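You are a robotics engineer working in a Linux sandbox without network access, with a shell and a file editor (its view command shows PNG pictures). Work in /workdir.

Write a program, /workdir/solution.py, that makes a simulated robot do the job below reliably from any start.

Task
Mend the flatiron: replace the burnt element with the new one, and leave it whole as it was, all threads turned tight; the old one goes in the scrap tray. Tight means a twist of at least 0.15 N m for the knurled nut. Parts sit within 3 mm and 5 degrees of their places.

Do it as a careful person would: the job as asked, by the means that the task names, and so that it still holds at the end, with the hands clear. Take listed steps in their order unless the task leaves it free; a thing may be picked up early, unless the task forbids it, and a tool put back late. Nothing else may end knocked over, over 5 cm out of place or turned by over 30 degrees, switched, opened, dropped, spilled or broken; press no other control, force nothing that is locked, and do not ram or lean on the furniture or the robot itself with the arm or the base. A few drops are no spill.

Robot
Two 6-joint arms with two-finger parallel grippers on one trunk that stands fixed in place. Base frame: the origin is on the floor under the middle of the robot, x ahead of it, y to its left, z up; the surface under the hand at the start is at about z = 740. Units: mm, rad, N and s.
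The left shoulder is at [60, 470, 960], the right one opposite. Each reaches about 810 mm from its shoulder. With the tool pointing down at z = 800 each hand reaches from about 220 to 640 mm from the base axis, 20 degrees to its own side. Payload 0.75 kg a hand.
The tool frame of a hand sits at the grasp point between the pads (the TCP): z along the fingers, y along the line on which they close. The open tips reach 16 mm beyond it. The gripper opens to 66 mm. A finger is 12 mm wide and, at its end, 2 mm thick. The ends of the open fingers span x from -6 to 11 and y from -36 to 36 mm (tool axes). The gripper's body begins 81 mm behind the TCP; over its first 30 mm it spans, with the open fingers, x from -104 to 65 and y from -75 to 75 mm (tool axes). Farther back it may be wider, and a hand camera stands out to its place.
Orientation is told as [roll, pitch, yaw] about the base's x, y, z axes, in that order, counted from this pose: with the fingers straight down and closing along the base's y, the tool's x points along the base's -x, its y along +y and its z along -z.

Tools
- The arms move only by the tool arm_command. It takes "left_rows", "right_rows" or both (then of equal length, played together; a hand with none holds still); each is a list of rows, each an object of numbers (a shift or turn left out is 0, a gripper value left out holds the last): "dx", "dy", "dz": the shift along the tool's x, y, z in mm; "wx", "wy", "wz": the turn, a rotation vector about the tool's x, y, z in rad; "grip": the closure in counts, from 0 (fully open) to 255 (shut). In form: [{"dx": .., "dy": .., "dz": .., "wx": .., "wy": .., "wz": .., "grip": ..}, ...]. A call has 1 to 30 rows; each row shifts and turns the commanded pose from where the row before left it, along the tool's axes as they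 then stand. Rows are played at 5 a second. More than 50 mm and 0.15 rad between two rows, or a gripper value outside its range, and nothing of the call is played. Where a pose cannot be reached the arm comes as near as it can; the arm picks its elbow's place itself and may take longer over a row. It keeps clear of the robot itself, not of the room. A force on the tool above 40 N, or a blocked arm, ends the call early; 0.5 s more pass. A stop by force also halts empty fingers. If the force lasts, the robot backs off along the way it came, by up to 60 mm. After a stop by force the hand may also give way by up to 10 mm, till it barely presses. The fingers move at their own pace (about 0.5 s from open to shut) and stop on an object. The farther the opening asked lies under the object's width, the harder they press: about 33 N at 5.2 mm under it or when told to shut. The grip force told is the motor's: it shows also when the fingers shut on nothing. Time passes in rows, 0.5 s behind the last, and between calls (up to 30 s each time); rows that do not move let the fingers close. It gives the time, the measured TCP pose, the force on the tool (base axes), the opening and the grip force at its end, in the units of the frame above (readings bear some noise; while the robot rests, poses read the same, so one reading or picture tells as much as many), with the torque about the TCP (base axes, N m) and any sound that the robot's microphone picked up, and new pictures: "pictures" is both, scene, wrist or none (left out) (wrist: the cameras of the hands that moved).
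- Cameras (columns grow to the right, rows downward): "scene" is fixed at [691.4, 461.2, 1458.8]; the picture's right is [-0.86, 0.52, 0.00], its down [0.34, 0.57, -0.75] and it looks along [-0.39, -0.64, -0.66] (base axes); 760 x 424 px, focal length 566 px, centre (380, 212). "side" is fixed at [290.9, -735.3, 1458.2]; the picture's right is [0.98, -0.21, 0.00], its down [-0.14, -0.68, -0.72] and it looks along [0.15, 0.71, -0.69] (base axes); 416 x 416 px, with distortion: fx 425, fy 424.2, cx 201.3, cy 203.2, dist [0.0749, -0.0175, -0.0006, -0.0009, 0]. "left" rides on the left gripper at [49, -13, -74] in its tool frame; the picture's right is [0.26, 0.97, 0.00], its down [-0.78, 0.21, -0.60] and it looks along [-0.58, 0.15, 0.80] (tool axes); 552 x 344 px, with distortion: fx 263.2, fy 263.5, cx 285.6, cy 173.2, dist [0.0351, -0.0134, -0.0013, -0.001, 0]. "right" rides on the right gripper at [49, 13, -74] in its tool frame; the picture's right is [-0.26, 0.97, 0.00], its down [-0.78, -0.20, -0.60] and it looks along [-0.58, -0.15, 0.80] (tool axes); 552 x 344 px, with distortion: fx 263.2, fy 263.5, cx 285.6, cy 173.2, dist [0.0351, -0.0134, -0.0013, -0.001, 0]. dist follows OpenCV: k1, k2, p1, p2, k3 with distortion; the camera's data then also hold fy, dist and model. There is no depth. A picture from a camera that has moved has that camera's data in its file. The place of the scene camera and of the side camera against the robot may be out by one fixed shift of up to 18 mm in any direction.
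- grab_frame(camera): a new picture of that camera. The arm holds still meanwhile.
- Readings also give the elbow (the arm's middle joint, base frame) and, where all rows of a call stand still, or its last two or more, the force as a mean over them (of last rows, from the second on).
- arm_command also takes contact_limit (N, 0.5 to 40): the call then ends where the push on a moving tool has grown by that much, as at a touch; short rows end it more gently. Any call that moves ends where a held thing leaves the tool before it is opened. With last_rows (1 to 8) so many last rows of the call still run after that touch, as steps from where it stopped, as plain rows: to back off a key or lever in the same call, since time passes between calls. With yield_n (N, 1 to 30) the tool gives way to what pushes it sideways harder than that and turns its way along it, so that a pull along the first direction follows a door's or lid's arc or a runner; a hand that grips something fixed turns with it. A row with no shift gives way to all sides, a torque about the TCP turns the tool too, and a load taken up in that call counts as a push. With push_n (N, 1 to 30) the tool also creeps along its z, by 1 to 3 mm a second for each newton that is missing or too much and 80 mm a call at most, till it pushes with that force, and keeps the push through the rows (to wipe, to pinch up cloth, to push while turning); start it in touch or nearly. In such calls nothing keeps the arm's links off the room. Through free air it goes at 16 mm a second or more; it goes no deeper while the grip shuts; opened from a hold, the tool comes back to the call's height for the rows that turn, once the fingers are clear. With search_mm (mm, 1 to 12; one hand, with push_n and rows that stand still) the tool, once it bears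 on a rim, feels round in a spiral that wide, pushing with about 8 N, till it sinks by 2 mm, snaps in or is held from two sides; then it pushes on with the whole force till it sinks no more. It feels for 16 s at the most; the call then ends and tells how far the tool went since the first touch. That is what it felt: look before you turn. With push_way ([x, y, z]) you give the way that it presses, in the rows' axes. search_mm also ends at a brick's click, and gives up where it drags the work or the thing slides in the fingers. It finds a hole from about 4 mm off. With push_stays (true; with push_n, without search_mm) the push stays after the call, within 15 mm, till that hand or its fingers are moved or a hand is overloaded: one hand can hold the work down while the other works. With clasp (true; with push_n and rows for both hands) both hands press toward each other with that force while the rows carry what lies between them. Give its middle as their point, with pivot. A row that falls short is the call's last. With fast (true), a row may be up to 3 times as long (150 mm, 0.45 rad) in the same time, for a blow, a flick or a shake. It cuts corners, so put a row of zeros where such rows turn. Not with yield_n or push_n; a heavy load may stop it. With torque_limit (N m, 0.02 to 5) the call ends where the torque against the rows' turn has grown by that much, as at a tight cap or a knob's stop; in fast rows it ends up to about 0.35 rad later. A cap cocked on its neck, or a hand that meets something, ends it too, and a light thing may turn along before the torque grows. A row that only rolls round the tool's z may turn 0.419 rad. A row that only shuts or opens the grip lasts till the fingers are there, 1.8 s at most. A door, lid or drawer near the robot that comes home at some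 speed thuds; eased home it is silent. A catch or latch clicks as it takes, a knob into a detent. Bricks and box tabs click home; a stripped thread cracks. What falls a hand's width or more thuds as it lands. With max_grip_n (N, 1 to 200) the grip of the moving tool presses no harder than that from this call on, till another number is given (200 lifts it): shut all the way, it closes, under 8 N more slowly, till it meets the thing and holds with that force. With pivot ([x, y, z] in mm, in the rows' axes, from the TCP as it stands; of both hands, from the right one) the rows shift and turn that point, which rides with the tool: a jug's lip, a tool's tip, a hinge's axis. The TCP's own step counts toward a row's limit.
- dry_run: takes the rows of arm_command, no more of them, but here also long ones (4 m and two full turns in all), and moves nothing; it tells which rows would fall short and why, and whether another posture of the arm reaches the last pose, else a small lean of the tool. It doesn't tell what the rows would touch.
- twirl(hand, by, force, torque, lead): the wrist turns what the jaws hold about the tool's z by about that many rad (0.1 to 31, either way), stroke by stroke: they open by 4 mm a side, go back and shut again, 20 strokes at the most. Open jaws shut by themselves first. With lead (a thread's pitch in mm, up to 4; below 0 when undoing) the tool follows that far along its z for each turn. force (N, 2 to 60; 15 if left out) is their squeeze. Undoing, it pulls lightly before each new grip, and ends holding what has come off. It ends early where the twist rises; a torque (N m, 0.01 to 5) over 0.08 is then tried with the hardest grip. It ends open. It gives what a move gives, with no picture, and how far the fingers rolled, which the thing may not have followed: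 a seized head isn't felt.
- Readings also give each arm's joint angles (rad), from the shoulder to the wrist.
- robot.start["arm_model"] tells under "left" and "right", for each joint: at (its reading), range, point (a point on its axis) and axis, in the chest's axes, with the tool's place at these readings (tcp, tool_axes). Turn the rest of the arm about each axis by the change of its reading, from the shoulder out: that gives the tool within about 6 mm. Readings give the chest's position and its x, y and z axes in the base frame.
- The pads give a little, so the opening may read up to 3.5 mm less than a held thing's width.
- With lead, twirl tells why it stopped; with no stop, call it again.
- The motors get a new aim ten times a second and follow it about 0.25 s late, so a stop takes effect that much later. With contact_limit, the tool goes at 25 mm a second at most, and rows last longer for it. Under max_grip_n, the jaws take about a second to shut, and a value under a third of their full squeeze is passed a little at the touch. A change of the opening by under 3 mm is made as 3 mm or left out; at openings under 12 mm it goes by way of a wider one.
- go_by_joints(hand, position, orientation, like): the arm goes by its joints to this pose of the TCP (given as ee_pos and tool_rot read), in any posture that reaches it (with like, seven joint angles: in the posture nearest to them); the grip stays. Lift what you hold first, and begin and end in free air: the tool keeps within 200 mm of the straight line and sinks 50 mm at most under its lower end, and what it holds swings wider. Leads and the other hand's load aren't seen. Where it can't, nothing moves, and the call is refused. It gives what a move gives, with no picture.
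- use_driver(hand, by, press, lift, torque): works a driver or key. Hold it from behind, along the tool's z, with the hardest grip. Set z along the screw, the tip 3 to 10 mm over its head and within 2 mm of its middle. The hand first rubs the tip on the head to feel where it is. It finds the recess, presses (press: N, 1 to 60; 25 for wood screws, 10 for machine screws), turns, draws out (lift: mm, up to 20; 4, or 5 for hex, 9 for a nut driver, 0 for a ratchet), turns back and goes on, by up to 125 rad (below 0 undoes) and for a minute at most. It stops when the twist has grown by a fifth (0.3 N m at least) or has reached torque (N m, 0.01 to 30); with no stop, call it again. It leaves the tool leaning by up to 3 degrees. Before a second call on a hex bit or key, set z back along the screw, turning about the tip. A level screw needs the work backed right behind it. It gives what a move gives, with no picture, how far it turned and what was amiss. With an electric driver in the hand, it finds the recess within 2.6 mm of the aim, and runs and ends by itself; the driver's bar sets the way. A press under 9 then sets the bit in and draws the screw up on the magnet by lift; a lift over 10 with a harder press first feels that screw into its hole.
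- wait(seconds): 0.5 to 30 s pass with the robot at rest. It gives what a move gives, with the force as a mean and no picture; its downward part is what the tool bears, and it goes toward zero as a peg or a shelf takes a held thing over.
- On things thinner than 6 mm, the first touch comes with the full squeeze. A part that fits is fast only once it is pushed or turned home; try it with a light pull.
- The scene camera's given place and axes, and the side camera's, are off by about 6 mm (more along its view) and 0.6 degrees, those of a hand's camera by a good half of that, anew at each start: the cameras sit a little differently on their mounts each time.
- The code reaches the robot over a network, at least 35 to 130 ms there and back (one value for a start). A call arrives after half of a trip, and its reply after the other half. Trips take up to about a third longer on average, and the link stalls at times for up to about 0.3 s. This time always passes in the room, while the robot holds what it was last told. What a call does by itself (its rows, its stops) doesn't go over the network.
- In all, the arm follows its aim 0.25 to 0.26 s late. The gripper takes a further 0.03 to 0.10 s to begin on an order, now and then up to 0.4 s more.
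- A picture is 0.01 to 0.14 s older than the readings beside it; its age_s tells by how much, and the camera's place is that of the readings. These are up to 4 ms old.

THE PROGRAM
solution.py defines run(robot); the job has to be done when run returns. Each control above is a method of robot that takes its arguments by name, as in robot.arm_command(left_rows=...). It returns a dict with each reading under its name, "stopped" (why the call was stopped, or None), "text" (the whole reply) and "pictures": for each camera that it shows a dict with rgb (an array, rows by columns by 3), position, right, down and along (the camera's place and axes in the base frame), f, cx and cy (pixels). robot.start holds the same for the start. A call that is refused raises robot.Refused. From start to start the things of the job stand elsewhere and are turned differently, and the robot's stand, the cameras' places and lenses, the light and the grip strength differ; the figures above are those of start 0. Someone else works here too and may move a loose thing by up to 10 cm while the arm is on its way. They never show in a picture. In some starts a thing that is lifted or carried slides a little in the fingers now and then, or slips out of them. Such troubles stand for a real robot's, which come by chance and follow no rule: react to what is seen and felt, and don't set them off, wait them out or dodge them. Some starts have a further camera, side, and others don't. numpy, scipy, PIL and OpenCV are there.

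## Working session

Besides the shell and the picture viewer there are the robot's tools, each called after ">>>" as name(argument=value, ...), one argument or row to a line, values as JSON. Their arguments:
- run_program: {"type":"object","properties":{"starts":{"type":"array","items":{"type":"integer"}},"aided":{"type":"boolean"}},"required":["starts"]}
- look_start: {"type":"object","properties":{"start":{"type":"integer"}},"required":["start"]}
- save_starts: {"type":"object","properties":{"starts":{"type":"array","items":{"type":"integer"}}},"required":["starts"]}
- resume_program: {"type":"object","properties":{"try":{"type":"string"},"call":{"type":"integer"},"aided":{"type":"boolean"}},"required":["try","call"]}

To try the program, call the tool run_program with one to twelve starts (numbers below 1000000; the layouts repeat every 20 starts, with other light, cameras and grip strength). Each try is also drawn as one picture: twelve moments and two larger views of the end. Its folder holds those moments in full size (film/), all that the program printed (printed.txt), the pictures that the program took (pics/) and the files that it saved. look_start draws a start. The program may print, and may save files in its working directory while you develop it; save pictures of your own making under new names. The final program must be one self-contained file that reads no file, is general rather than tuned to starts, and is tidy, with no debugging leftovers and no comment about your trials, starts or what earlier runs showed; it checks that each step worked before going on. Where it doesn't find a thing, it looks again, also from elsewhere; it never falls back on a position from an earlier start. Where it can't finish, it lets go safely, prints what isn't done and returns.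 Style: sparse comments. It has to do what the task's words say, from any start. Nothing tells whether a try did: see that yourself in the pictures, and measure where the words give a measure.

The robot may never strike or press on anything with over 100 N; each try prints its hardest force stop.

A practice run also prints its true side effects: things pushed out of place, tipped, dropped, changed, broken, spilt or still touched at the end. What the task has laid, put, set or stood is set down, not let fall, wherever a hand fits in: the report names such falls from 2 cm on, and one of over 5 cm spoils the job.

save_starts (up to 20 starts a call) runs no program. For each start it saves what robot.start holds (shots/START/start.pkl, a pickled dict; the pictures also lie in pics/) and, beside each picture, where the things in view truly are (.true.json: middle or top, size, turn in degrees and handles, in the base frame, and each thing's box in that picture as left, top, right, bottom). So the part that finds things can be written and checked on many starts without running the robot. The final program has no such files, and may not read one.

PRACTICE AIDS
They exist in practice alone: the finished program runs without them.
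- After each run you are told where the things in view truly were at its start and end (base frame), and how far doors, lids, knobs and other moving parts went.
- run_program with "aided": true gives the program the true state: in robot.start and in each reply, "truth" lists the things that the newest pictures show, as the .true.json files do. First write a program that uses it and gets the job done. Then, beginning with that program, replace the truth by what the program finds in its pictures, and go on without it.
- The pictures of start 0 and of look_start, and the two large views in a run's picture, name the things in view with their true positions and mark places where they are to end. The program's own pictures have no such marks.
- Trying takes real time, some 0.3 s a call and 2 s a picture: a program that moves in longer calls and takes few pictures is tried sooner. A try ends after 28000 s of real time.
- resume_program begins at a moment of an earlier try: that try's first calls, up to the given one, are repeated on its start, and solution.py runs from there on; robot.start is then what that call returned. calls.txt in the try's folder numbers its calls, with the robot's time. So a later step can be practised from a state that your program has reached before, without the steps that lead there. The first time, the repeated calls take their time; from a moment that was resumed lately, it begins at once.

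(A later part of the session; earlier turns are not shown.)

```bash
cd /workdir && cut -c1-230 runs/018_start1/log.txt | head -120
```

```text
#288 7s t=564.8 4r l p [360.1   9.7 846. ] e [-0.1 -0.8  3.1] [-0.3 -0.1 -0.2] F [ 0.6 -0.4  1.1] T [0.07 0.02 0.  ] w 16.7 32.8 stopped in row 2 (left hand): the force on the tool changed by as much as was asked; the commanded po
#289 8s t=565.8 4r r p [ 358.5 -283.7  951.3] e [-1.  -0.5  0.2] [-0.3  0.3  0.2] F [-0.4 -0.7  0. ] T [-0.04  0.15  0.05] w 65.6 0.1 stopped in row 2 (right hand): the force on the tool changed by as much as was asked; the comman
#290 15s t=568.9 12r r p [ 328.4 -418.5  991.1] e [-1.6  1.5  1.1] [ 0.4 -1.2 -0.2] F [ 0.8 -0.7 -2.1] T [ 0.06 -0.14  0.01] w 65.6 0.0  
#291 snap left [-0.2  0.6  0. ]
  refit [291] True new element 0.85/136 [-0.23  0.8  63.07 -0.47  0.4   0.54] new eleme[359,-34,827]-90/0 pressure [491,-62,762]-89/0 iron cove[474,202,794]-90/0 knurled n[300,-142,760]-135/0 knurled n[297,98,760]61/0 burnt ele[42
#292 22s t=570.5 2r l p [359.5  12.  857.1] e [-0.4  1.7 -2.7] [ 0.3 -0.1  0. ] F [-0.2  0.1 -3.8] T [-0.1  -0.07  0.01] w 16.7 32.8  
#293 26s t=571.5 2r l p [358.9  11.3 858.3] e [-0.3  0.9 -1.6] [0.1 0.  0.2] F [ 4.9 -6.5 -0.7] T [0.06 0.05 0.  ] w 16.7 32.9  
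#294 30s t=572.5 2r l p [359.3   9.8 854.2] e [ 0.1 -0.6  4.4] [-0.5 -0.3 -0.3] F [-0.8  0.3  1.2] T [ 0.01  0.07 -0.02] w 16.7 32.4  
#295 41s t=575.5 12r r p [184.9 -95.3 952. ] e [ 4.5 -1.2  2. ] [-0.2 -1.4 -0. ] F [-0.4 -2.4 -0.7] T [0.14 0.08 0.03] w 65.6 0.0  
#296 snap right [-0.1 -0.1 -0.2]
#297 55s t=578.9 13r r p [ 319.8 -191.   926.5] e [ 3.4 -1.   2. ] [ 0.1 -0.7 -0.3] F [-1.7 -2.3 -0.7] T [ 0.04 -0.14 -0.06] w 65.6 0.1  
#298 snap right [ 0.1 -0.3  0.2]
  watch 26.3s
#299 snap left [-0.4  0.1 -0.2]
  refit [299, 296, 298] True new element 0.79/556 [-0.8  -0.08 72.1  -0.53 -0.71 -0.76] sole 0.92/249 [359.06 -26.38 751.71   0.02   0.04 -89.9 ] new eleme[358,-35,836]-90/1 pressure [491,-62,762]-89/0 iron cove[474,202,794]-90/0 
#300 68s t=581.9 2r l p [356.9   7.8 843.7] e [-1.3 -0.8  1.4] [-0.1 -0.3  0.1] F [ 0.3 -1.2  1.4] T [0.04 0.02 0.02] w 16.7 33.2  
#301 71s t=582.9 2r l p [357.5   9.4 841.5] e [-0.7  0.7 -0.7] [0.3 0.  0. ] F [-4.5  5.5  0.1] T [-0.06 -0.16  0.02] w 16.7 32.5  
#302 75s t=583.9 2r l p [358.7   9.  841.5] e [ 0.5  0.3 -0.8] [ 0.2  0.  -0.1] F [-3.1  3.7 -0.6] T [ 0.05 -0.05 -0.02] w 16.7 32.9  
#303 78s t=584.9 2r l p [359.2   9.3 841.5] e [ 1.   0.6 -0.8] [ 0.2  0.  -0. ] F [-3.4  2.8 -0.3] T [ 0.02 -0.04 -0.03] w 16.7 33.2  
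#304 81s t=585.9 2r l p [358.6   7.6 841.7] e [ 0.3 -1.1 -0.5] [-0.3  0.2  0.2] F [-0.7  0.7 -0.3] T [ 0.1   0.   -0.03] w 16.7 33.1  
#305 85s t=586.9 2r l p [358.8   7.8 841.7] e [ 0.5 -0.9 -0.5] [-0.3  0.2  0.1] F [-1.2  4.  -0.5] T [-0.09 -0.02  0.05] w 16.7 33.2  
#306 88s t=587.9 2r l p [358.8   7.7 841.7] e [ 0.5 -1.  -0.5] [-0.3  0.2  0.1] F [-0.1 -0.5  1.2] T [-0.02  0.02  0.  ] w 16.7 32.5  
  trim [[0.58, -1.14, 0.01], [0.33, -1.14, -0.76]]
#307 108s t=590.8 11r l p [361.8   2.7 836.6] e [ 3.1 -5.  14.5] [-1.2 -0.9  0.1] F [-0.9  2.1 15. ] T [ 0.34  0.2  -0.06] w 16.7 33.1  
#308 snap right [-0.  0.  0.]
#309 snap left [-0.1 -0.2 -0.2]
  refit [309, 308] True new element 0.80/368 [ 5.22  3.99 53.57  0.82  0.02  0.45] sole 0.91/94 [359.12 -27.81 752.11   0.02   0.04 -89.79] new eleme[362,-42,818]-89/2 pressure [491,-63,762]-89/0 iron cove[474,202,794]-90/0 knurle
  offset new element [ 6.96 43.61] 0.0s
#310 128s t=593.7 4r l p [360.9   4.1 846.5] e [-0.8  1.6 -1.3] [ 0.3  0.4 -0.3] F [ 0.2 -0.9 -3.4] T [-0.09 -0.04 -0.01] w 16.7 33.3  
#311 138s t=596.8 12r r p [188.8 -95.9 941.7] e [ 1.3 -1.4 -2. ] [-0.7 -0.4 -0.2] F [-0.3 -3.9 -0.6] T [0.19 0.05 0.03] w 65.6 0.0  
#312 snap right [-0.1  0.1 -0.1]
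#313 146s t=600.2 13r r p [ 318.2 -192.1  927.2] e [2.4 0.6 2.7] [ 0.4 -0.7 -0. ] F [-2.7 -1.7  0.3] T [ 0.03 -0.11 -0.03] w 65.6 0.0  
#314 snap right [ 0.1 -0.1 -0. ]
  watch 19.0s
#315 snap left [ 0.2 -0.1  0.2]
  refit [315, 312, 314] True new element 0.80/557 [ 4.8   2.35 64.32  0.3   0.14 -0.07] sole 0.93/209 [359.6  -26.48 751.55   0.04   0.07 -89.78] new eleme[360,-40,828]-90/1 pressure [491,-63,762]-89/0 iron cove[474,202,794]-90/0 
#316 157s t=602.9 2r l p [360.6   8.7 844.7] e [ 1.8 -0.1  2.4] [-0.3 -0.3  0.4] F [ 4.3 -6.3 -2.6] T [ 0.12  0.03 -0.04] w 16.7 33.3  
#317 160s t=603.9 2r l p [359.9   9.3 843. ] e [1.1 0.4 0.7] [-0.1 -0.1 -0.2] F [ 0.3 -1.6  1.2] T [ 0.11  0.03 -0.04] w 16.7 32.2  
#318 164s t=604.9 2r l p [357.3  10.4 839.5] e [-1.5  1.5 -2.8] [ 0.3  0.6 -0.2] F [-0.7  2.8  0.3] T [ 0.06 -0.03 -0.01] w 16.7 33.4  
#319 167s t=605.9 2r l p [359.5   9.7 839.7] e [ 0.7  0.8 -2.6] [0.  0.1 0.3] F [-0.6  1.   0.4] T [ 0.05  0.09 -0.03] w 16.7 33.4  
#320 170s t=606.9 2r l p [359.5   9.6 839.8] e [ 0.6  0.7 -2.5] [-0.1  0.1  0.3] F [-1.2  1.1  0.4] T [ 0.11 -0.03 -0.04] w 16.7 32.8  
#321 172s t=607.9 2r l p [359.1   9.3 839.8] e [ 0.2  0.5 -2.5] [-0.   0.1 -0.1] F [-3.   2.9 -0.4] T [ 0.   -0.04 -0.02] w 16.7 32.9  
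#322 174s t=608.9 2r l p [359.1   9.3 839.8] e [ 0.2  0.5 -2.5] [-0.   0.1 -0.1] F [-2.4  3.8  0.2] T [ 0.04 -0.05  0.02] w 16.7 33.1  
  trim [[-0.09, 0.45, -2.47], [0.27, 0.45, -2.48]]
#323 183s t=611.5 10r l p [360.    7.8 823.6] e [ 0.9 -1.5  1.3] [-0.5  0.2 -0.1] F [ 1.2 -0.6  1.3] T [ 0.14  0.03 -0.04] w 16.7 33.0  
#324 snap right [-0.   0.1  0. ]
#325 snap left [ 0.   0.1 -0.2]
  refit [325, 324] True new element 0.80/354 [-0.62  0.5  40.6  -0.4   0.23  0.01] sole 0.77/121 [359.98 -28.3  751.79   0.04   0.06 -89.8 ] new eleme[359,-37,805]-90/1 pressure [491,-63,762]-89/0 iron cove[474,202,794]-90/0 knurl
  offset new element [ 0.8  30.91] 0.0s
#326 202s t=615.2 8r l p [360.8   6.2 792. ] e [ 1.5 -1.1  2.3] [-0.5  0.1  0.1] F [-0.1  1.5  6.4] T [ 0.18  0.22 -0.1 ] w 16.7 32.8  
#327 205s t=616.2 1r l p [359.9   6.1 790.8] e [ 0.6 -1.2  1.1] [-0.4  0.2 -0.1] F [0.1 0.8 2. ] T [ 0.06  0.04 -0.04] w 33.7 0.1  
#328 208s t=617.8 5r l p [360.2  12.6 836.4] e [ 1.  -2.3  1.4] [-0.4 -0.1 -0.1] F [ 3.5 -4.7 -2.5] T [-0.14 -0.01  0.03] w 33.7 0.1  
  release 6.1s
#329 snap left [-0.1  0.1 -0.1]
#330 snap right [0. 0. 0.]
  refit [329, 330] True new element 0.84/443 [-0.27  0.73  9.63 -1.03 -0.08  0.02] sole 0.92/289 [360.32 -29.22 751.27   0.02   0.17 -89.89] new eleme[360,-38,773]-90/0 pressure [491,-63,762]-89/0 iron cove[474,202,794]-90/0 knurl
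  offset new element [ 0.8  -0.26] 0.0s
==== checkpoint new at call 330, 211s
  plan pressure plate 0.14 right [  1.37   0.    25.67 180.     4.01  -0.  ] [360.31 -29.26 763.27   0.02   0.17 -89.89] 0.0s
#331 214s t=619.6 3r l p [361.   13.6 882.6] e [0.9 0.9 0.6] [-0.  -0.2  0.2] F [ 0.3 -0.5 -2.1] T [-0.11 -0.04  0.02] w 33.7 0.1  
#332 221s t=623.0 14r l p [326.  419.  991.1] e [-4.  -1.   1.1] [-1.  -0.4 -0.2] F [ 2.4 -0.1  0.1] T [-0.02 -0.07  0.02] w 33.7 0.0  
#333 228s t=626.7 15r r p [440.  -43.8 900.9] e [ 1.4 -0.1  0.5] [-0.2  0.4  0.4] F [-4.2 -5.8  0. ] T [ 0.11 -0.06  0.03] w 65.6 0.1  
#334 snap right [ 0.   0.  -0.3]
#335 236s t=630.0 13r r p [464.  -97.8 887.3] e [ -0.3   0.  -13.2] [-0.7  1.2 -0.4] F [7.1 6.2 0.1] T [-0.12  0.04  0.  ] w 65.6 0.0  
#336 snap right [ 0.1 -0.1  0.2]
  search pressure plate [334, 336] True [491.56 -51.41 749.12  -0.28  -0.03 -89.55] 0.97 moved [ 0.6  0.6 -2.9] 1.1s
  offset pressure plate [133.55 -13.86] 0.0s
  plan pressure plate 0.14 right [  1.37   0.    25.67 180.     4.01  -0.  ] [360.31 -29.26 763.27   0.02   0.17 -89.89] 0.0s
#337 243s t=632.7 4r r p [494.2 -55.5 885. ] e [2.2 0.4 3. ] [ 0.3 -0.4  0.1] F [-6.9 -6.7 -0.6] T [ 0.09 -0.07  0.  ] w 65.6 0.0  
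#338 247s t=634.0 3r r p [493.5 -55.  823.3] e [1.6 0.8 3.7] [ 0.5 -0.3  0.1] F [0.3 0.6 2.2] T [-0.13  0.09  0.  ] w 65.6 0.0  
#339 249s t=635.0 1r r p [493.1 -54.7 822.6] e [1.2 1.2 3. ] [ 0.3 -0.4 -0. ] F [-2.  -2.3  1.7] T [ 0.07 -0.04  0.03] w 31.6 0.0  
#340 snap right [ 0.  -0.2  0.3]
  refit [340] True pressure plate 0.92/128 [ 22.23 131.75  -1.98  -0.33  -0.19   0.56] new eleme[360,-38,773]-90/0 pressure [491,-63,762]-89/0 iron cove[474,202,794]-90/0 knurled n[300,-142,760]-135/0 knurled n[297,98,760]61/0 bur
#341 252s t=636.1 2r r p [492.6 -54.6 802.1] e [ 0.2 -0.3  1.2] [ 0.1 -0.  -0. ] F [0.9 1.1 2.4] T [-0.17  0.08  0.  ] w 31.6 0.1  
#342 255s t=637.5 4r r p [493.9 -50.4 780.8] e [ 1.6  2.5 -0.1] [ 0.4  0.  -0.1] F [2.4 1.2 1.1] T [-0.15  0.07 -0.02] w 31.6 0.0  
#343 257s t=638.5 2r r p [494.3 -50.1 780.3] e [2.  2.5 5.3] [ 0.5 -0.2 -0.1] F [1.  0.6 0.1] T [0.01 0.03 0.02] w 31.6 0.0  
#344 260s t=639.5 2r r p [494.  -50.6 777.5] e [1.7 2.  2.5] [ 0.5 -0.2 -0.1] F [ 2.5  4.5 -0.3] T [-0.1  0.1  0. ] w 31.6 0.0  
#345 262s t=640.5 2r r p [494.4 -50.2 777.5] e [2.1 2.4 2.6] [ 0.5 -0.3  0.2] F [ 5.7  5.1 -1. ] T [-0.04  0.13  0.01] w 31.6 0.1  
  approach 24.2s
#346 270s t=641.5 1r r p [493.8 -49.9 777.4] e [1.5 2.7 2.5] [ 0.7 -0.5  0.3] F [7.2 7.  3.1] T [-0.34  0.31  0.01] w 11.6 33.1  
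  clasp 8.4s
#347 280s t=643.1 5r r p [492.7 -52.3 786.8] e [ -1.1  -2.4 -15.6] [-1.   0.7  0. ] F [ 8.2  7.7 -8.7] T [ 0.07 -0.08 -0.02] w 11.6 33.0  
#348 snap right [ 0.3  0.3 -0.2]
  refit [348] True pressure plate 0.88/80 [ 24.29 132.14   6.5   -0.77  -1.09   0.82] new eleme[360,-38,773]-90/0 pressure [491,-65,772]-89/1 iron cove[474,202,794]-90/0 knurled n[300,-142,760]-135/0 knurled n[297,98,760]61/0 burn
  lift 11.8s
#349 287s t=645.3 5r r p [484.  -60.5 794.1] e [ -8.9  -8.5 -62.9] [-3.9  4.   0.1] F [ 1.5  1.1 -3.2] T [-0.08  0.06 -0.03] w 11.6 33.0 stopped in row 5 (right hand): the arm was blocked; the commanded pose is now the measured on
#350 296s t=646.5 3r r p [479.2 -65.1 789.5] e [ -4.8  -4.6 -33.8] [-1.7  1.7 -0. ] F [23.7 23.5 -9.1] T [-0.06 -0.22  0.  ] w 11.6 33.0  
#351 308s t=647.7 3r r p [477.7 -63.4 788.4] e [ -4.5 -11.1 -34.8] [-2.8  2.6  0.4] F [25.6 22.8 -6.7] T [-0.37 -0.06  0.06] w 11.6 33.0  
#352 315s t=648.7 2r r p [475.2 -54.5 784.2] e [ -7.   -2.2 -16.7] [-1.3  1.6 -0.3] F [ 14.7  14.4 -11. ] T [-0.13  0.05  0.06] w 11.6 33.1  
#353 321s t=650.3 4r r p [480.4 -52.2 780. ] e [-1.9  0.1  2.2] [ 0.2  0.  -0.2] F [-2.3 -1.7 -3.5] T [-0.09  0.12 -0.02] w 11.6 32.8  
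#354 323s t=651.4 1r r p [481.4 -51.3 780. ] e [-0.8  1.   2.2] [ 0.4 -0.3 -0.2] F [-0.2 -0.5  1.2] T [-0.06  0.11  0.01] w 31.6 0.0  
#355 326s t=653.0 5r r p [480.9 -52.8 835. ] e [-0.   2.4 10.2] [ 1.  -1.3  0.2] F [ 1.2  1.3 -2.3] T [ 0.09 -0.13 -0.03] w 31.6 0.1  
  release 4.6s
  recover 38.3s
  plan pressure plate 0.07 right [  0.8   0.   25.5 180.    0.   -0. ] [360.31 -29.26 763.27   0.02   0.17 -89.89] 0.0s
#356 327s t=654.2 3r r p [480.  -53.3 882.6] e [-0.9 -0.5  0.6] [ 0.2  0.  -0.1] F [ 0.3  1.  -1.9] T [ 0.02 -0.12  0.  ] w 31.6 0.1  
#357 334s t=657.9 15r r p [426.7 -44.2 900.2] e [-1.1  1.1 -0.3] [0.3 0.  0.2] F [ 6.   7.4 -0.1] T [ 0.01 -0.08  0.  ] w 31.6 0.1  
#358 337s t=658.9 1r r p [425.7 -44.5 900. ] e [-2.1  0.8 -0.4] [0.1 0.3 0.2] F [ 1.9  2.5 -1.8] T [ 0.08 -0.14  0.02] w 65.6 0.1  
#359 snap right [-0.1 -0.3  0.2]
#360 344s t=662.4 13r r p [453.6 -99.8 893.7] e [-0.6 -0.7 -6.7] [ 0.   0.  -0.1] F [ 3.7  4.  -1.6] T [ 0.06 -0.07 -0.01] w 65.6 0.0  
#361 snap right [-0.  -0.3  0.2]
  search pressure plate [359, 361] True [480.79 -53.11 749.04  -0.22   0.03 -90.14] 0.98 moved [ 0.5 -0.2 -2.1] 1.1s
  offset pressure plate [123.14 -14.01] 0.0s
  plan pressure plate 0.07 right [  0.8   0.   25.5 180.    0.   -0. ] [360.31 -29.26 763.27   0.02   0.17 -89.89] 0.0s
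#362 351s t=664.9 3r r p [478.9 -52.4 894.8] e [-2.1  1.6 12.8] [ 0.7 -0.7  0.1] F [-6.1 -6.8 -0.3] T [ 0.11 -0.1   0.01] w 65.6 0.1  
#363 355s t=666.3 4r r p [480.3 -55.  820.9] e [-0.8 -1.   1.4] [-0.2  0.2  0.2] F [-5.9 -5.6  0.9] T [-0.08  0.1   0.  ] w 65.6 0.0  
#364 357s t=667.3 1r r p [480.4 -54.8 820.9] e [-0.7 -0.8  1.4] [-0.2  0.2  0.2] F [-5.  -4.9 -0.1] T [-0.13  0.05 -0.03] w 31.6 0.0  
#365 snap right [ 0.2 -0.2 -0.2]
  refit [365] True pressure plate 0.90/127 [ 23.78 121.21  -2.19  -0.27  -0.16  -0.05] new eleme[360,-38,773]-90/0 pressure [480,-64,762]-90/0 iron cove[474,202,794]-90/0 knurled n[300,-142,760]-135/0 knurled n[297,98,760]61/0 bur
#366 360s t=668.5 2r r p [483.3 -51.9 804.9] e [1.5 1.7 4.3] [ 0.3 -0.3 -0.1] F [0.3 0.1 1.5] T [-0.09  0.04  0.01] w 31.6 0.0  
#367 362s t=669.5 2r r p [482.4 -52.6 802.3] e [0.7 1.  1.8] [ 0.3 -0.2 -0.1] F [0.4 1.1 1. ] T [-0.01  0.   -0.03] w 31.6 0.0  
#368 364s t=670.5 2r r p [480.2 -54.6 799.2] e [-1.6 -1.  -1.4] [-0.3  0.3 -0.1] F [-0.8 -1.9  0.2] T [ 0.09 -0.07 -0.01] w 31.6 0.1  
#369 366s t=671.9 4r r p [480.6 -54.8 779.7] e [-1.1 -1.2 -0.9] [-0.4  0.5 -0.1] F [-2.7 -3.   2. ] T [-0.06  0.11 -0.01] w 31.6 0.1  
#370 367s t=672.9 2r r p [482.8 -53.6 775.7] e [ 1.1 -0.   1.1] [ 0.  -0.2 -0.1] F [-1.5 -1.5  1. ] T [-0.05  0.12 -0.02] w 31.6 0.0  
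  approach 21.2s
#371 375s t=673.9 1r r p [482.8 -53.3 775.2] e [1.1 0.2 0.7] [ 0.  -0.3  0. ] F [2.4 2.3 4.6] T [-0.28  0.32 -0.06] w 11.6 33.1  
  clasp 7.5s
#372 385s t=675.5 5r r p [479.2 -57.2 783.6] e [ -3.6  -3.8 -16.7] [-1.4  1.3  0. ] F [ 1.2  1.5 -9. ] T [ 0.09 -0.1  -0.01] w 11.6 33.0  
#373 snap right [-0.  -0.  -0.1]
  refit [373] True pressure plate 0.83/82 [ 27.66 118.04   5.75  -1.12  -1.45   0.06] new eleme[360,-38,773]-90/0 pressure [477,-68,770]-90/2 iron cove[474,202,794]-90/0 knurled n[300,-142,760]-135/0 knurled n[297,98,760]61/0 burn
```

View /workdir/runs/018_start1/film.png

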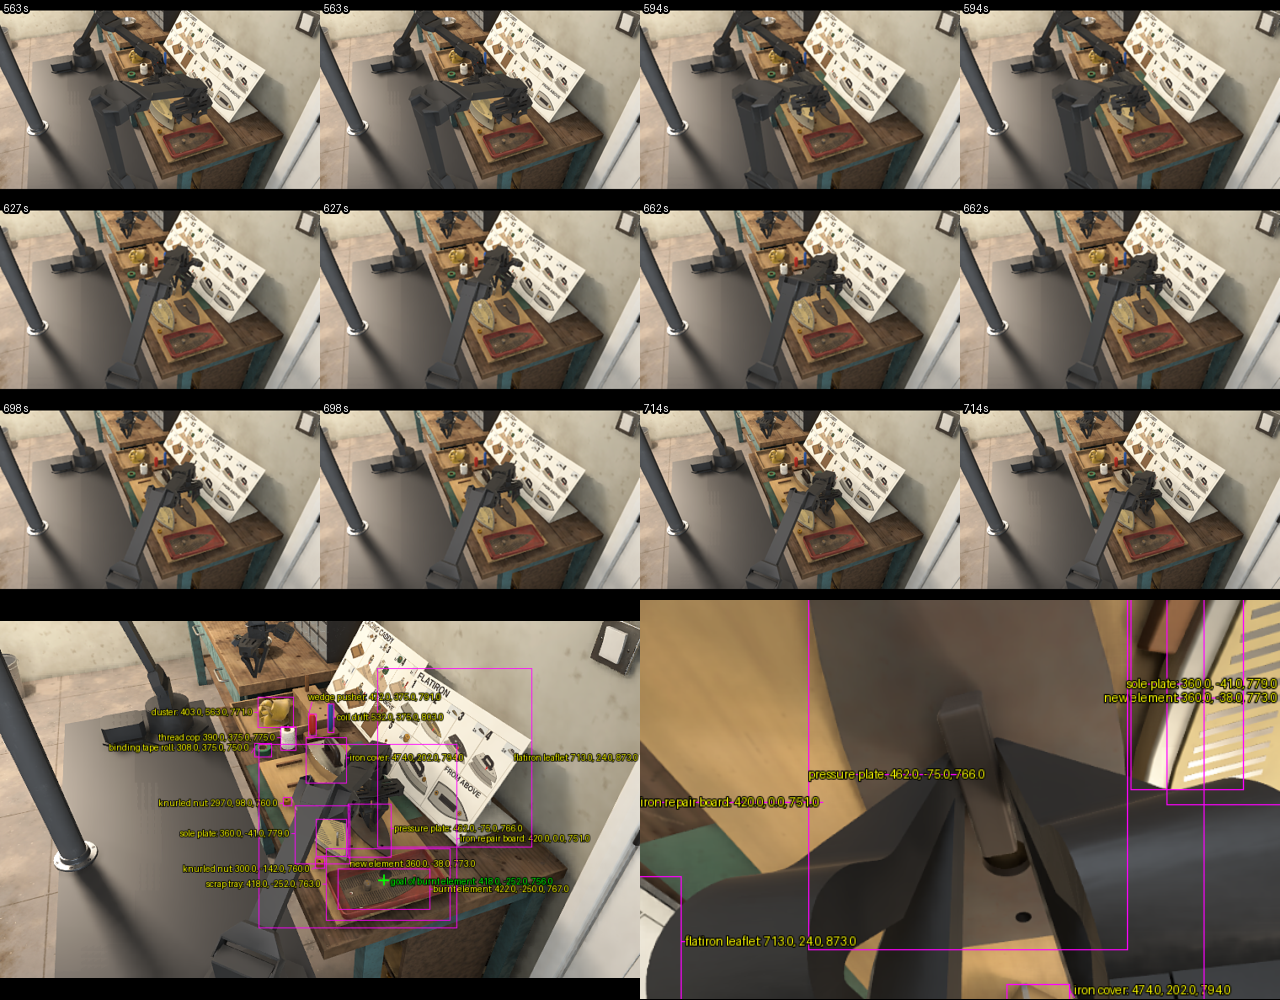

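```bash
cd /workdir && wc -l dev/*.py && cat dev/a_geom.py dev/b_arm.py
```

```text
   155 dev/a_geom.py
   160 dev/b_arm.py
    76 dev/b_arm0.py
    38 dev/base0.py
   189 dev/c_shapes.py
   288 dev/c_vision.py
   160 dev/d_bench.py
    73 dev/devlog.py
    26 dev/e1.py
    12 dev/e10.py
    21 dev/e11.py
    19 dev/e2.py
    18 dev/e3.py
    16 dev/e4.py
    28 dev/e5.py
    25 dev/e6.py
    40 dev/e7.py
    30 dev/e8.py
    32 dev/e9.py
   330 dev/f_job.py
    20 dev/fing.py
    30 dev/fit.py
    43 dev/fit2.py
    39 dev/fric.py
    95 dev/h.py
     9 dev/lm.py
    14 dev/mont.py
    22 dev/ortho.py
    13 dev/plot.py
    29 dev/prof.py
    21 dev/q.py
   100 dev/sfm.py
     7 dev/t.py
  2178 total
"""Replace the burnt element of a flatiron with two soft arms and their wrist cameras."""
import copy
import math
from collections import namedtuple

import cv2
import numpy as np
from scipy import ndimage, sparse, spatial
from scipy.spatial.transform import Rotation

DOWN = np.diag([-1.0, 1.0, -1.0])
UP = np.array([0.0, 0.0, 1.0])


class Trouble(Exception):
    """A step did not work and could not be put right."""


class Slip(Trouble):
    """A step went wrong and can be tried again."""


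# ---------------------------------------------------------------- geometry

def rot(v):
    return cv2.Rodrigues(np.asarray(v, float).reshape(3, 1))[0]


def rotvec(R):
    return Rotation.from_matrix(R[:3, :3]).as_rotvec()


def frame(p=(0, 0, 0), R=None):
    T = np.eye(4)
    T[:3, 3] = p
    if R is not None:
        T[:3, :3] = R
    return T


def flat(x, y, z, yaw):
    return frame((x, y, z), rot((0, 0, yaw)))


def inv(T):
    return frame(-T[:3, :3].T @ T[:3, 3], T[:3, :3].T)


def apply(T, pts):
    return np.asarray(pts, float) @ T[:3, :3].T + T[:3, 3]


def shifted(T, d):
    return frame(T[:3, 3] + d, T[:3, :3])


def raised(T, dz):
    return shifted(T, UP * dz)


def between(A, B, s):
    return frame(A[:3, 3] + s * (B[:3, 3] - A[:3, 3]), A[:3, :3] @ rot(s * rotvec(inv(A) @ B)))


def apart(A, B):
    """Distance and angle between two poses."""
    return np.linalg.norm(A[:3, 3] - B[:3, 3]), np.linalg.norm(rotvec(inv(A) @ B))


def yaw_of(T):
    return math.atan2(T[1, 0], T[0, 0])


def tilt_of(T):
    return math.acos(min(1.0, T[2, 2]))


def wrap(a):
    return (a + math.pi) % (2 * math.pi) - math.pi


def unit(v):
    v = np.asarray(v, float)
    return v / np.linalg.norm(v, axis=-1, keepdims=True)


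def skew(v):
    S = np.zeros(v.shape[:-1] + (3, 3))
    S[..., 0, 1], S[..., 0, 2], S[..., 1, 2] = -v[..., 2], v[..., 1], -v[..., 0]
    return S - np.swapaxes(S, -1, -2)


def twisted(T, d):
    return frame(T[:3, 3] + d[:3], rot(d[3:]) @ T[:3, :3])


def twist(T, ref):
    return np.r_[T[:3, 3] - ref[:3, 3], rotvec(T @ inv(ref))]


def hand_pose(p, heading, pitch=0.0, roll=0.0):
    """Fingers down, camera looking along heading; pitch leans the fingers that way, roll sideways."""
    return frame(p, rot((0, 0, heading)) @ rot((0, -pitch, 0)) @ rot((roll, 0, 0)) @ DOWN)


def camera_pose(picture):
    axes = np.array([picture[k] for k in ("right", "down", "along")]).T
    return frame(picture["position"], Rotation.from_matrix(axes).as_matrix())


class Chain:
    """Kinematics of one arm, in the terms of its motor readings."""

    def __init__(self, start, side):
        m = start["arm_model"][side]
        chest = frame(start["chest position"], np.array(start["chest axes"], float).T)
        self.live = [j for j, a in enumerate(m["axis"]) if np.linalg.norm(a) > 0.5]
        self.axes = unit(np.array(m["axis"])[self.live]) @ chest[:3, :3].T
        self.points = apply(chest, np.array(m["point"])[self.live])
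        self.at = np.array(m["at"])[self.live]
        self.range = np.array(m["range"])[self.live]
        self.tool = chest @ frame(m["tcp"], Rotation.from_matrix(np.array(m["tool_axes"]).T).as_matrix())

    def altered(self, offsets, shoulder):
        """The same arm with its joints misread by the offsets and its shoulder shifted and turned."""
        other, pivot = copy.copy(self), frame(self.points[1])
        G = twisted(pivot, shoulder) @ inv(pivot)
        other.at, other.tool = self.at - offsets, G @ self.tool
        other.axes, other.points = self.axes @ G[:3, :3].T, apply(G, self.points)
        return other

    def links(self, q):
        T, axes, points = np.eye(4), [], []
        for a, c, d in zip(self.axes, self.points, q - self.at):
            axes.append(T[:3, :3] @ a)
            points.append(T[:3, :3] @ c + T[:3, 3])
            R = rot(a * d)
            T = T @ frame(c - R @ c, R)
        return T @ self.tool, np.array(axes), np.array(points)

    def fk(self, q):
        return self.links(q)[0]

    def ik(self, goal, q):
        """Joint angles near q that give the pose, or None."""
        q = np.array(q, float)
        for _ in range(40):
            T, axes, points = self.links(q)
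            err = np.r_[goal[:3, 3] - T[:3, 3], 200 * rotvec(goal @ inv(T))]
            if np.abs(err).max() < 2e-3:
                return q
            J = np.r_[np.cross(axes, T[:3, 3] - points).T, 200 * axes.T]
            step = np.linalg.solve(J.T @ J + np.eye(6), J.T @ err)
            q = np.clip(q + step * min(1.0, 0.5 / np.abs(step).max()), self.range[:, 0], self.range[:, 1])
        return None


# ---------------------------------------------------------------- the soft arm

class Arm:
    """One arm. Poses are corrected by its calibration; orders lead each joint through its friction."""
    BENT, STRETCHED = 0.64, 0.54
    SLACK = np.radians([0.07, 0.09, 0.1, 0.07, 0.07, 0.12])
    TRAIL = np.radians([[0.12, 1.2, 0.08, 0.25, 0.3, 0.1], [-0.12, 0.0, -0.55, 0.1, 0.1, -0.1]])
    TRAIL_SPAN = np.radians([[0.3, 1.3, 0.5, 0.8, 0.8, 0.5], [0.3, 0.6, 0.9, 0.8, 0.8, 0.5]])

    def __init__(self, robot, side):
        self.robot, self.side = robot, side
        self.chain, self.load, self.hold = Chain(robot.start, side), None, None
        self.read(robot.start)
        self.told_mount = inv(self.told) @ camera_pose(robot.start["pictures"][side])
        self.expected = np.zeros(18)
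        self.calibrate(self.expected)
        # How far each joint rests from its order after a move down (row 0) or up (row 1) its range.
        self.trail = self.TRAIL.copy()
        self.order = self.q - self.trail.mean(0)
        self.aim = self.chain.fk(self.order)
        self.goal = self.pose
        self.shoulder = self.chain.points[1]
        self.outward = np.sign(self.shoulder[1])
        self.rest = hand_pose((330, 420 * self.outward, 990), -0.6 * self.outward)
        self.resting = self.chain.ik(self.rest, self.q)

    def calibrate(self, errors):
        """Errors of the six joints, of the shoulder's place and of the camera's mount."""
        self.errors = errors
        self.real = self.chain.altered(errors[:6], errors[6:12])
        self.mount = twisted(np.eye(4), errors[12:]) @ self.told_mount

    def sway(self, q, point):
        """How each of these errors shifts and turns a point that rides with the camera."""
        tool, axes, points = self.real.links(q)
        turns = lambda axes, at: np.c_[np.cross(axes, point - at), axes]
        base, hand = np.eye(3), tool[:3, :3].T
        return np.r_[turns(axes, points), np.c_[base, 0 * base], turns(base, points[1]),
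                     np.c_[hand, 0 * hand], turns(hand, tool[:3, 3])].T

    def read(self, reply):
        self.reply = reply
        get = lambda name: reply[f"{self.side}_{name}"]
        self.q = np.array(get("joint angles"))[self.chain.live]
        self.tell(frame(get("ee_pos"), Rotation.from_euler("xyz", get("tool_rot")).as_matrix() @ DOWN))
        self.force, self.torque = np.array(get("force")), np.array(get("torque"))
        self.width = get("gripper_width")

    def tell(self, pose):
        q = self.chain.ik(pose, self.q)
        self.told, self.q = pose, self.q if q is None else q
        if self.load:
            self.load.pose = self.pose @ self.hold

    @property
    def pose(self):
        return self.real.fk(self.q)

    def bearing(self, point):
        return math.atan2(point[1] - self.shoulder[1], point[0] - self.shoulder[0])

    def reaches(self, pose, bent=BENT):
        if np.linalg.norm(pose[:3, 3] - 200 * pose[:3, 2] - self.shoulder) > 615:
            return False
        q = self.real.ik(pose, self.resting)
        return q is not None and q[2] > bent and q[1] < 1.17 and abs(q[3]) < 1.3 and q[4] > 0.3 and abs(q[5]) < 2.3

    def eased(self, pose):
        """The pose, leaned about the TCP as far as it takes to reach it."""
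        axis = unit(np.cross(pose[:3, 3] - self.shoulder, UP))
        for lean in np.arange(0, 0.9, 0.03):
            leaned = twisted(pose, np.r_[0, 0, 0, axis * lean])
            if self.reaches(leaned):
                return leaned
        return pose

    def send(self, rows, **options):
        reply = self.robot.arm_command(**{self.side + "_rows": rows}, **options)
        self.read(reply)
        if reply["stopped"]:
            self.aim, self.order = self.told, self.q
            raise Slip(f"the {self.side} arm was stopped: {reply['stopped']}")

    def rows(self, order):
        aim = self.chain.fk(order)
        dist, angle = apart(self.aim, aim)
        n = max(1, math.ceil(max(dist / 48, angle / 0.145)))
        aims = [between(self.aim, aim, k / n) for k in range(n + 1)]
        steps = [inv(a) @ b for a, b in zip(aims, aims[1:])]
        self.aim, self.order = aim, order
        return [dict(zip(("dx", "dy", "dz", "wx", "wy", "wz"), map(float, np.r_[s[:3, 3], rotvec(s)]))) for s in steps]

    def follow(self, path, free=True):
        """Leads the joints along a path from where they are; in free air it also learns their friction."""
        q, order, way, rows = self.q, self.order, np.zeros(6), []
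        for want in path:
            go = np.abs(want - q) > self.SLACK
            way = np.where(go, np.sign(want - q), way)
            order = np.where(go, want - np.where(way > 0, self.trail[1], self.trail[0]), order)
            q = np.where(go, want, q)
            rows += self.rows(order)
        rows.append({})
        for i in range(0, len(rows), 30):
            self.send(rows[i:i + 30])
        if free:
            self.trail += 0.8 * np.array([way < 0, way > 0]) * (self.q - order - self.trail)
            self.trail = np.clip(self.trail, self.TRAIL - self.TRAIL_SPAN, self.TRAIL + self.TRAIL_SPAN)

    def move(self, goal, step=30.0, free=True):
        """Straight move. The wrist makes up for big joints whose share is too small to shift them."""
        begin, q, path = self.pose, self.q, []
        dist, angle = apart(begin, goal)
        n = max(1, math.ceil(max(dist / step, angle / 0.1)))
        for k in range(1, n + 1):
            pose = between(begin, goal, k / n)
            want = self.real.ik(pose, q)
            if want is None or want[2] < min(self.STRETCHED, q[2] - 0.02):
                raise Slip(f"the {self.side} arm cannot reach {np.round(pose[:3, 3])}")
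            want[:3] = np.where(np.abs(want - q) > self.SLACK, want, q)[:3]
            T, axes, points = self.real.links(want)
            J = np.r_[np.cross(axes, T[:3, 3] - points).T[:2, 3:], 60 * axes.T[:, 3:]]
            want[3:] += np.linalg.lstsq(J, np.r_[(pose - T)[:2, 3], 60 * rotvec(pose @ inv(T))], rcond=None)[0]
            q = want
            path.append(want)
        self.goal = goal
        self.follow(path, free)

    def trim(self, goal, marks, within=0.3):
        """With the wrist alone, brings marks (tool frame) over the places that they have at goal."""
        for _ in range(5):
            T, axes, points = self.real.links(self.q)
            miss = (apply(goal, marks) - apply(T, marks))[:, :2]
            J = np.concatenate([np.cross(axes[3:], p - points[3:]).T[:2] for p in apply(T, marks)])
            turns = np.linalg.solve(J.T @ J + 64 * np.eye(3), J.T @ miss.ravel())
            if np.linalg.norm(miss, axis=1).max() < within or (np.abs(turns) < self.SLACK[3:]).all():
                break
            self.follow([self.q + np.r_[0, 0, 0, turns]])

    def settle(self, goal, side=0.6, height=1.2, tries=5):
        for _ in range(tries):
            self.move(goal)
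            miss = self.pose[:3, 3] - goal[:3, 3]
            if np.hypot(*miss[:2]) < side and abs(miss[2]) < height and apart(self.pose, goal)[1] < 0.012:
                break

    def roll(self, angle, rate=0.41):
        """Rows that turn the tool about its own axis."""
        n = math.ceil(abs(angle) / rate)
        self.aim = self.aim @ frame(R=rot((0, 0, angle)))
        self.order = self.chain.ik(self.aim, self.order)
        return [{"wz": angle / n}] * n

    def grip(self, width):
        self.send([jaws(width)])


def jaws(width):
    return {"grip": float(np.clip(255 * (1 - width / 66), 0, 255))}
```

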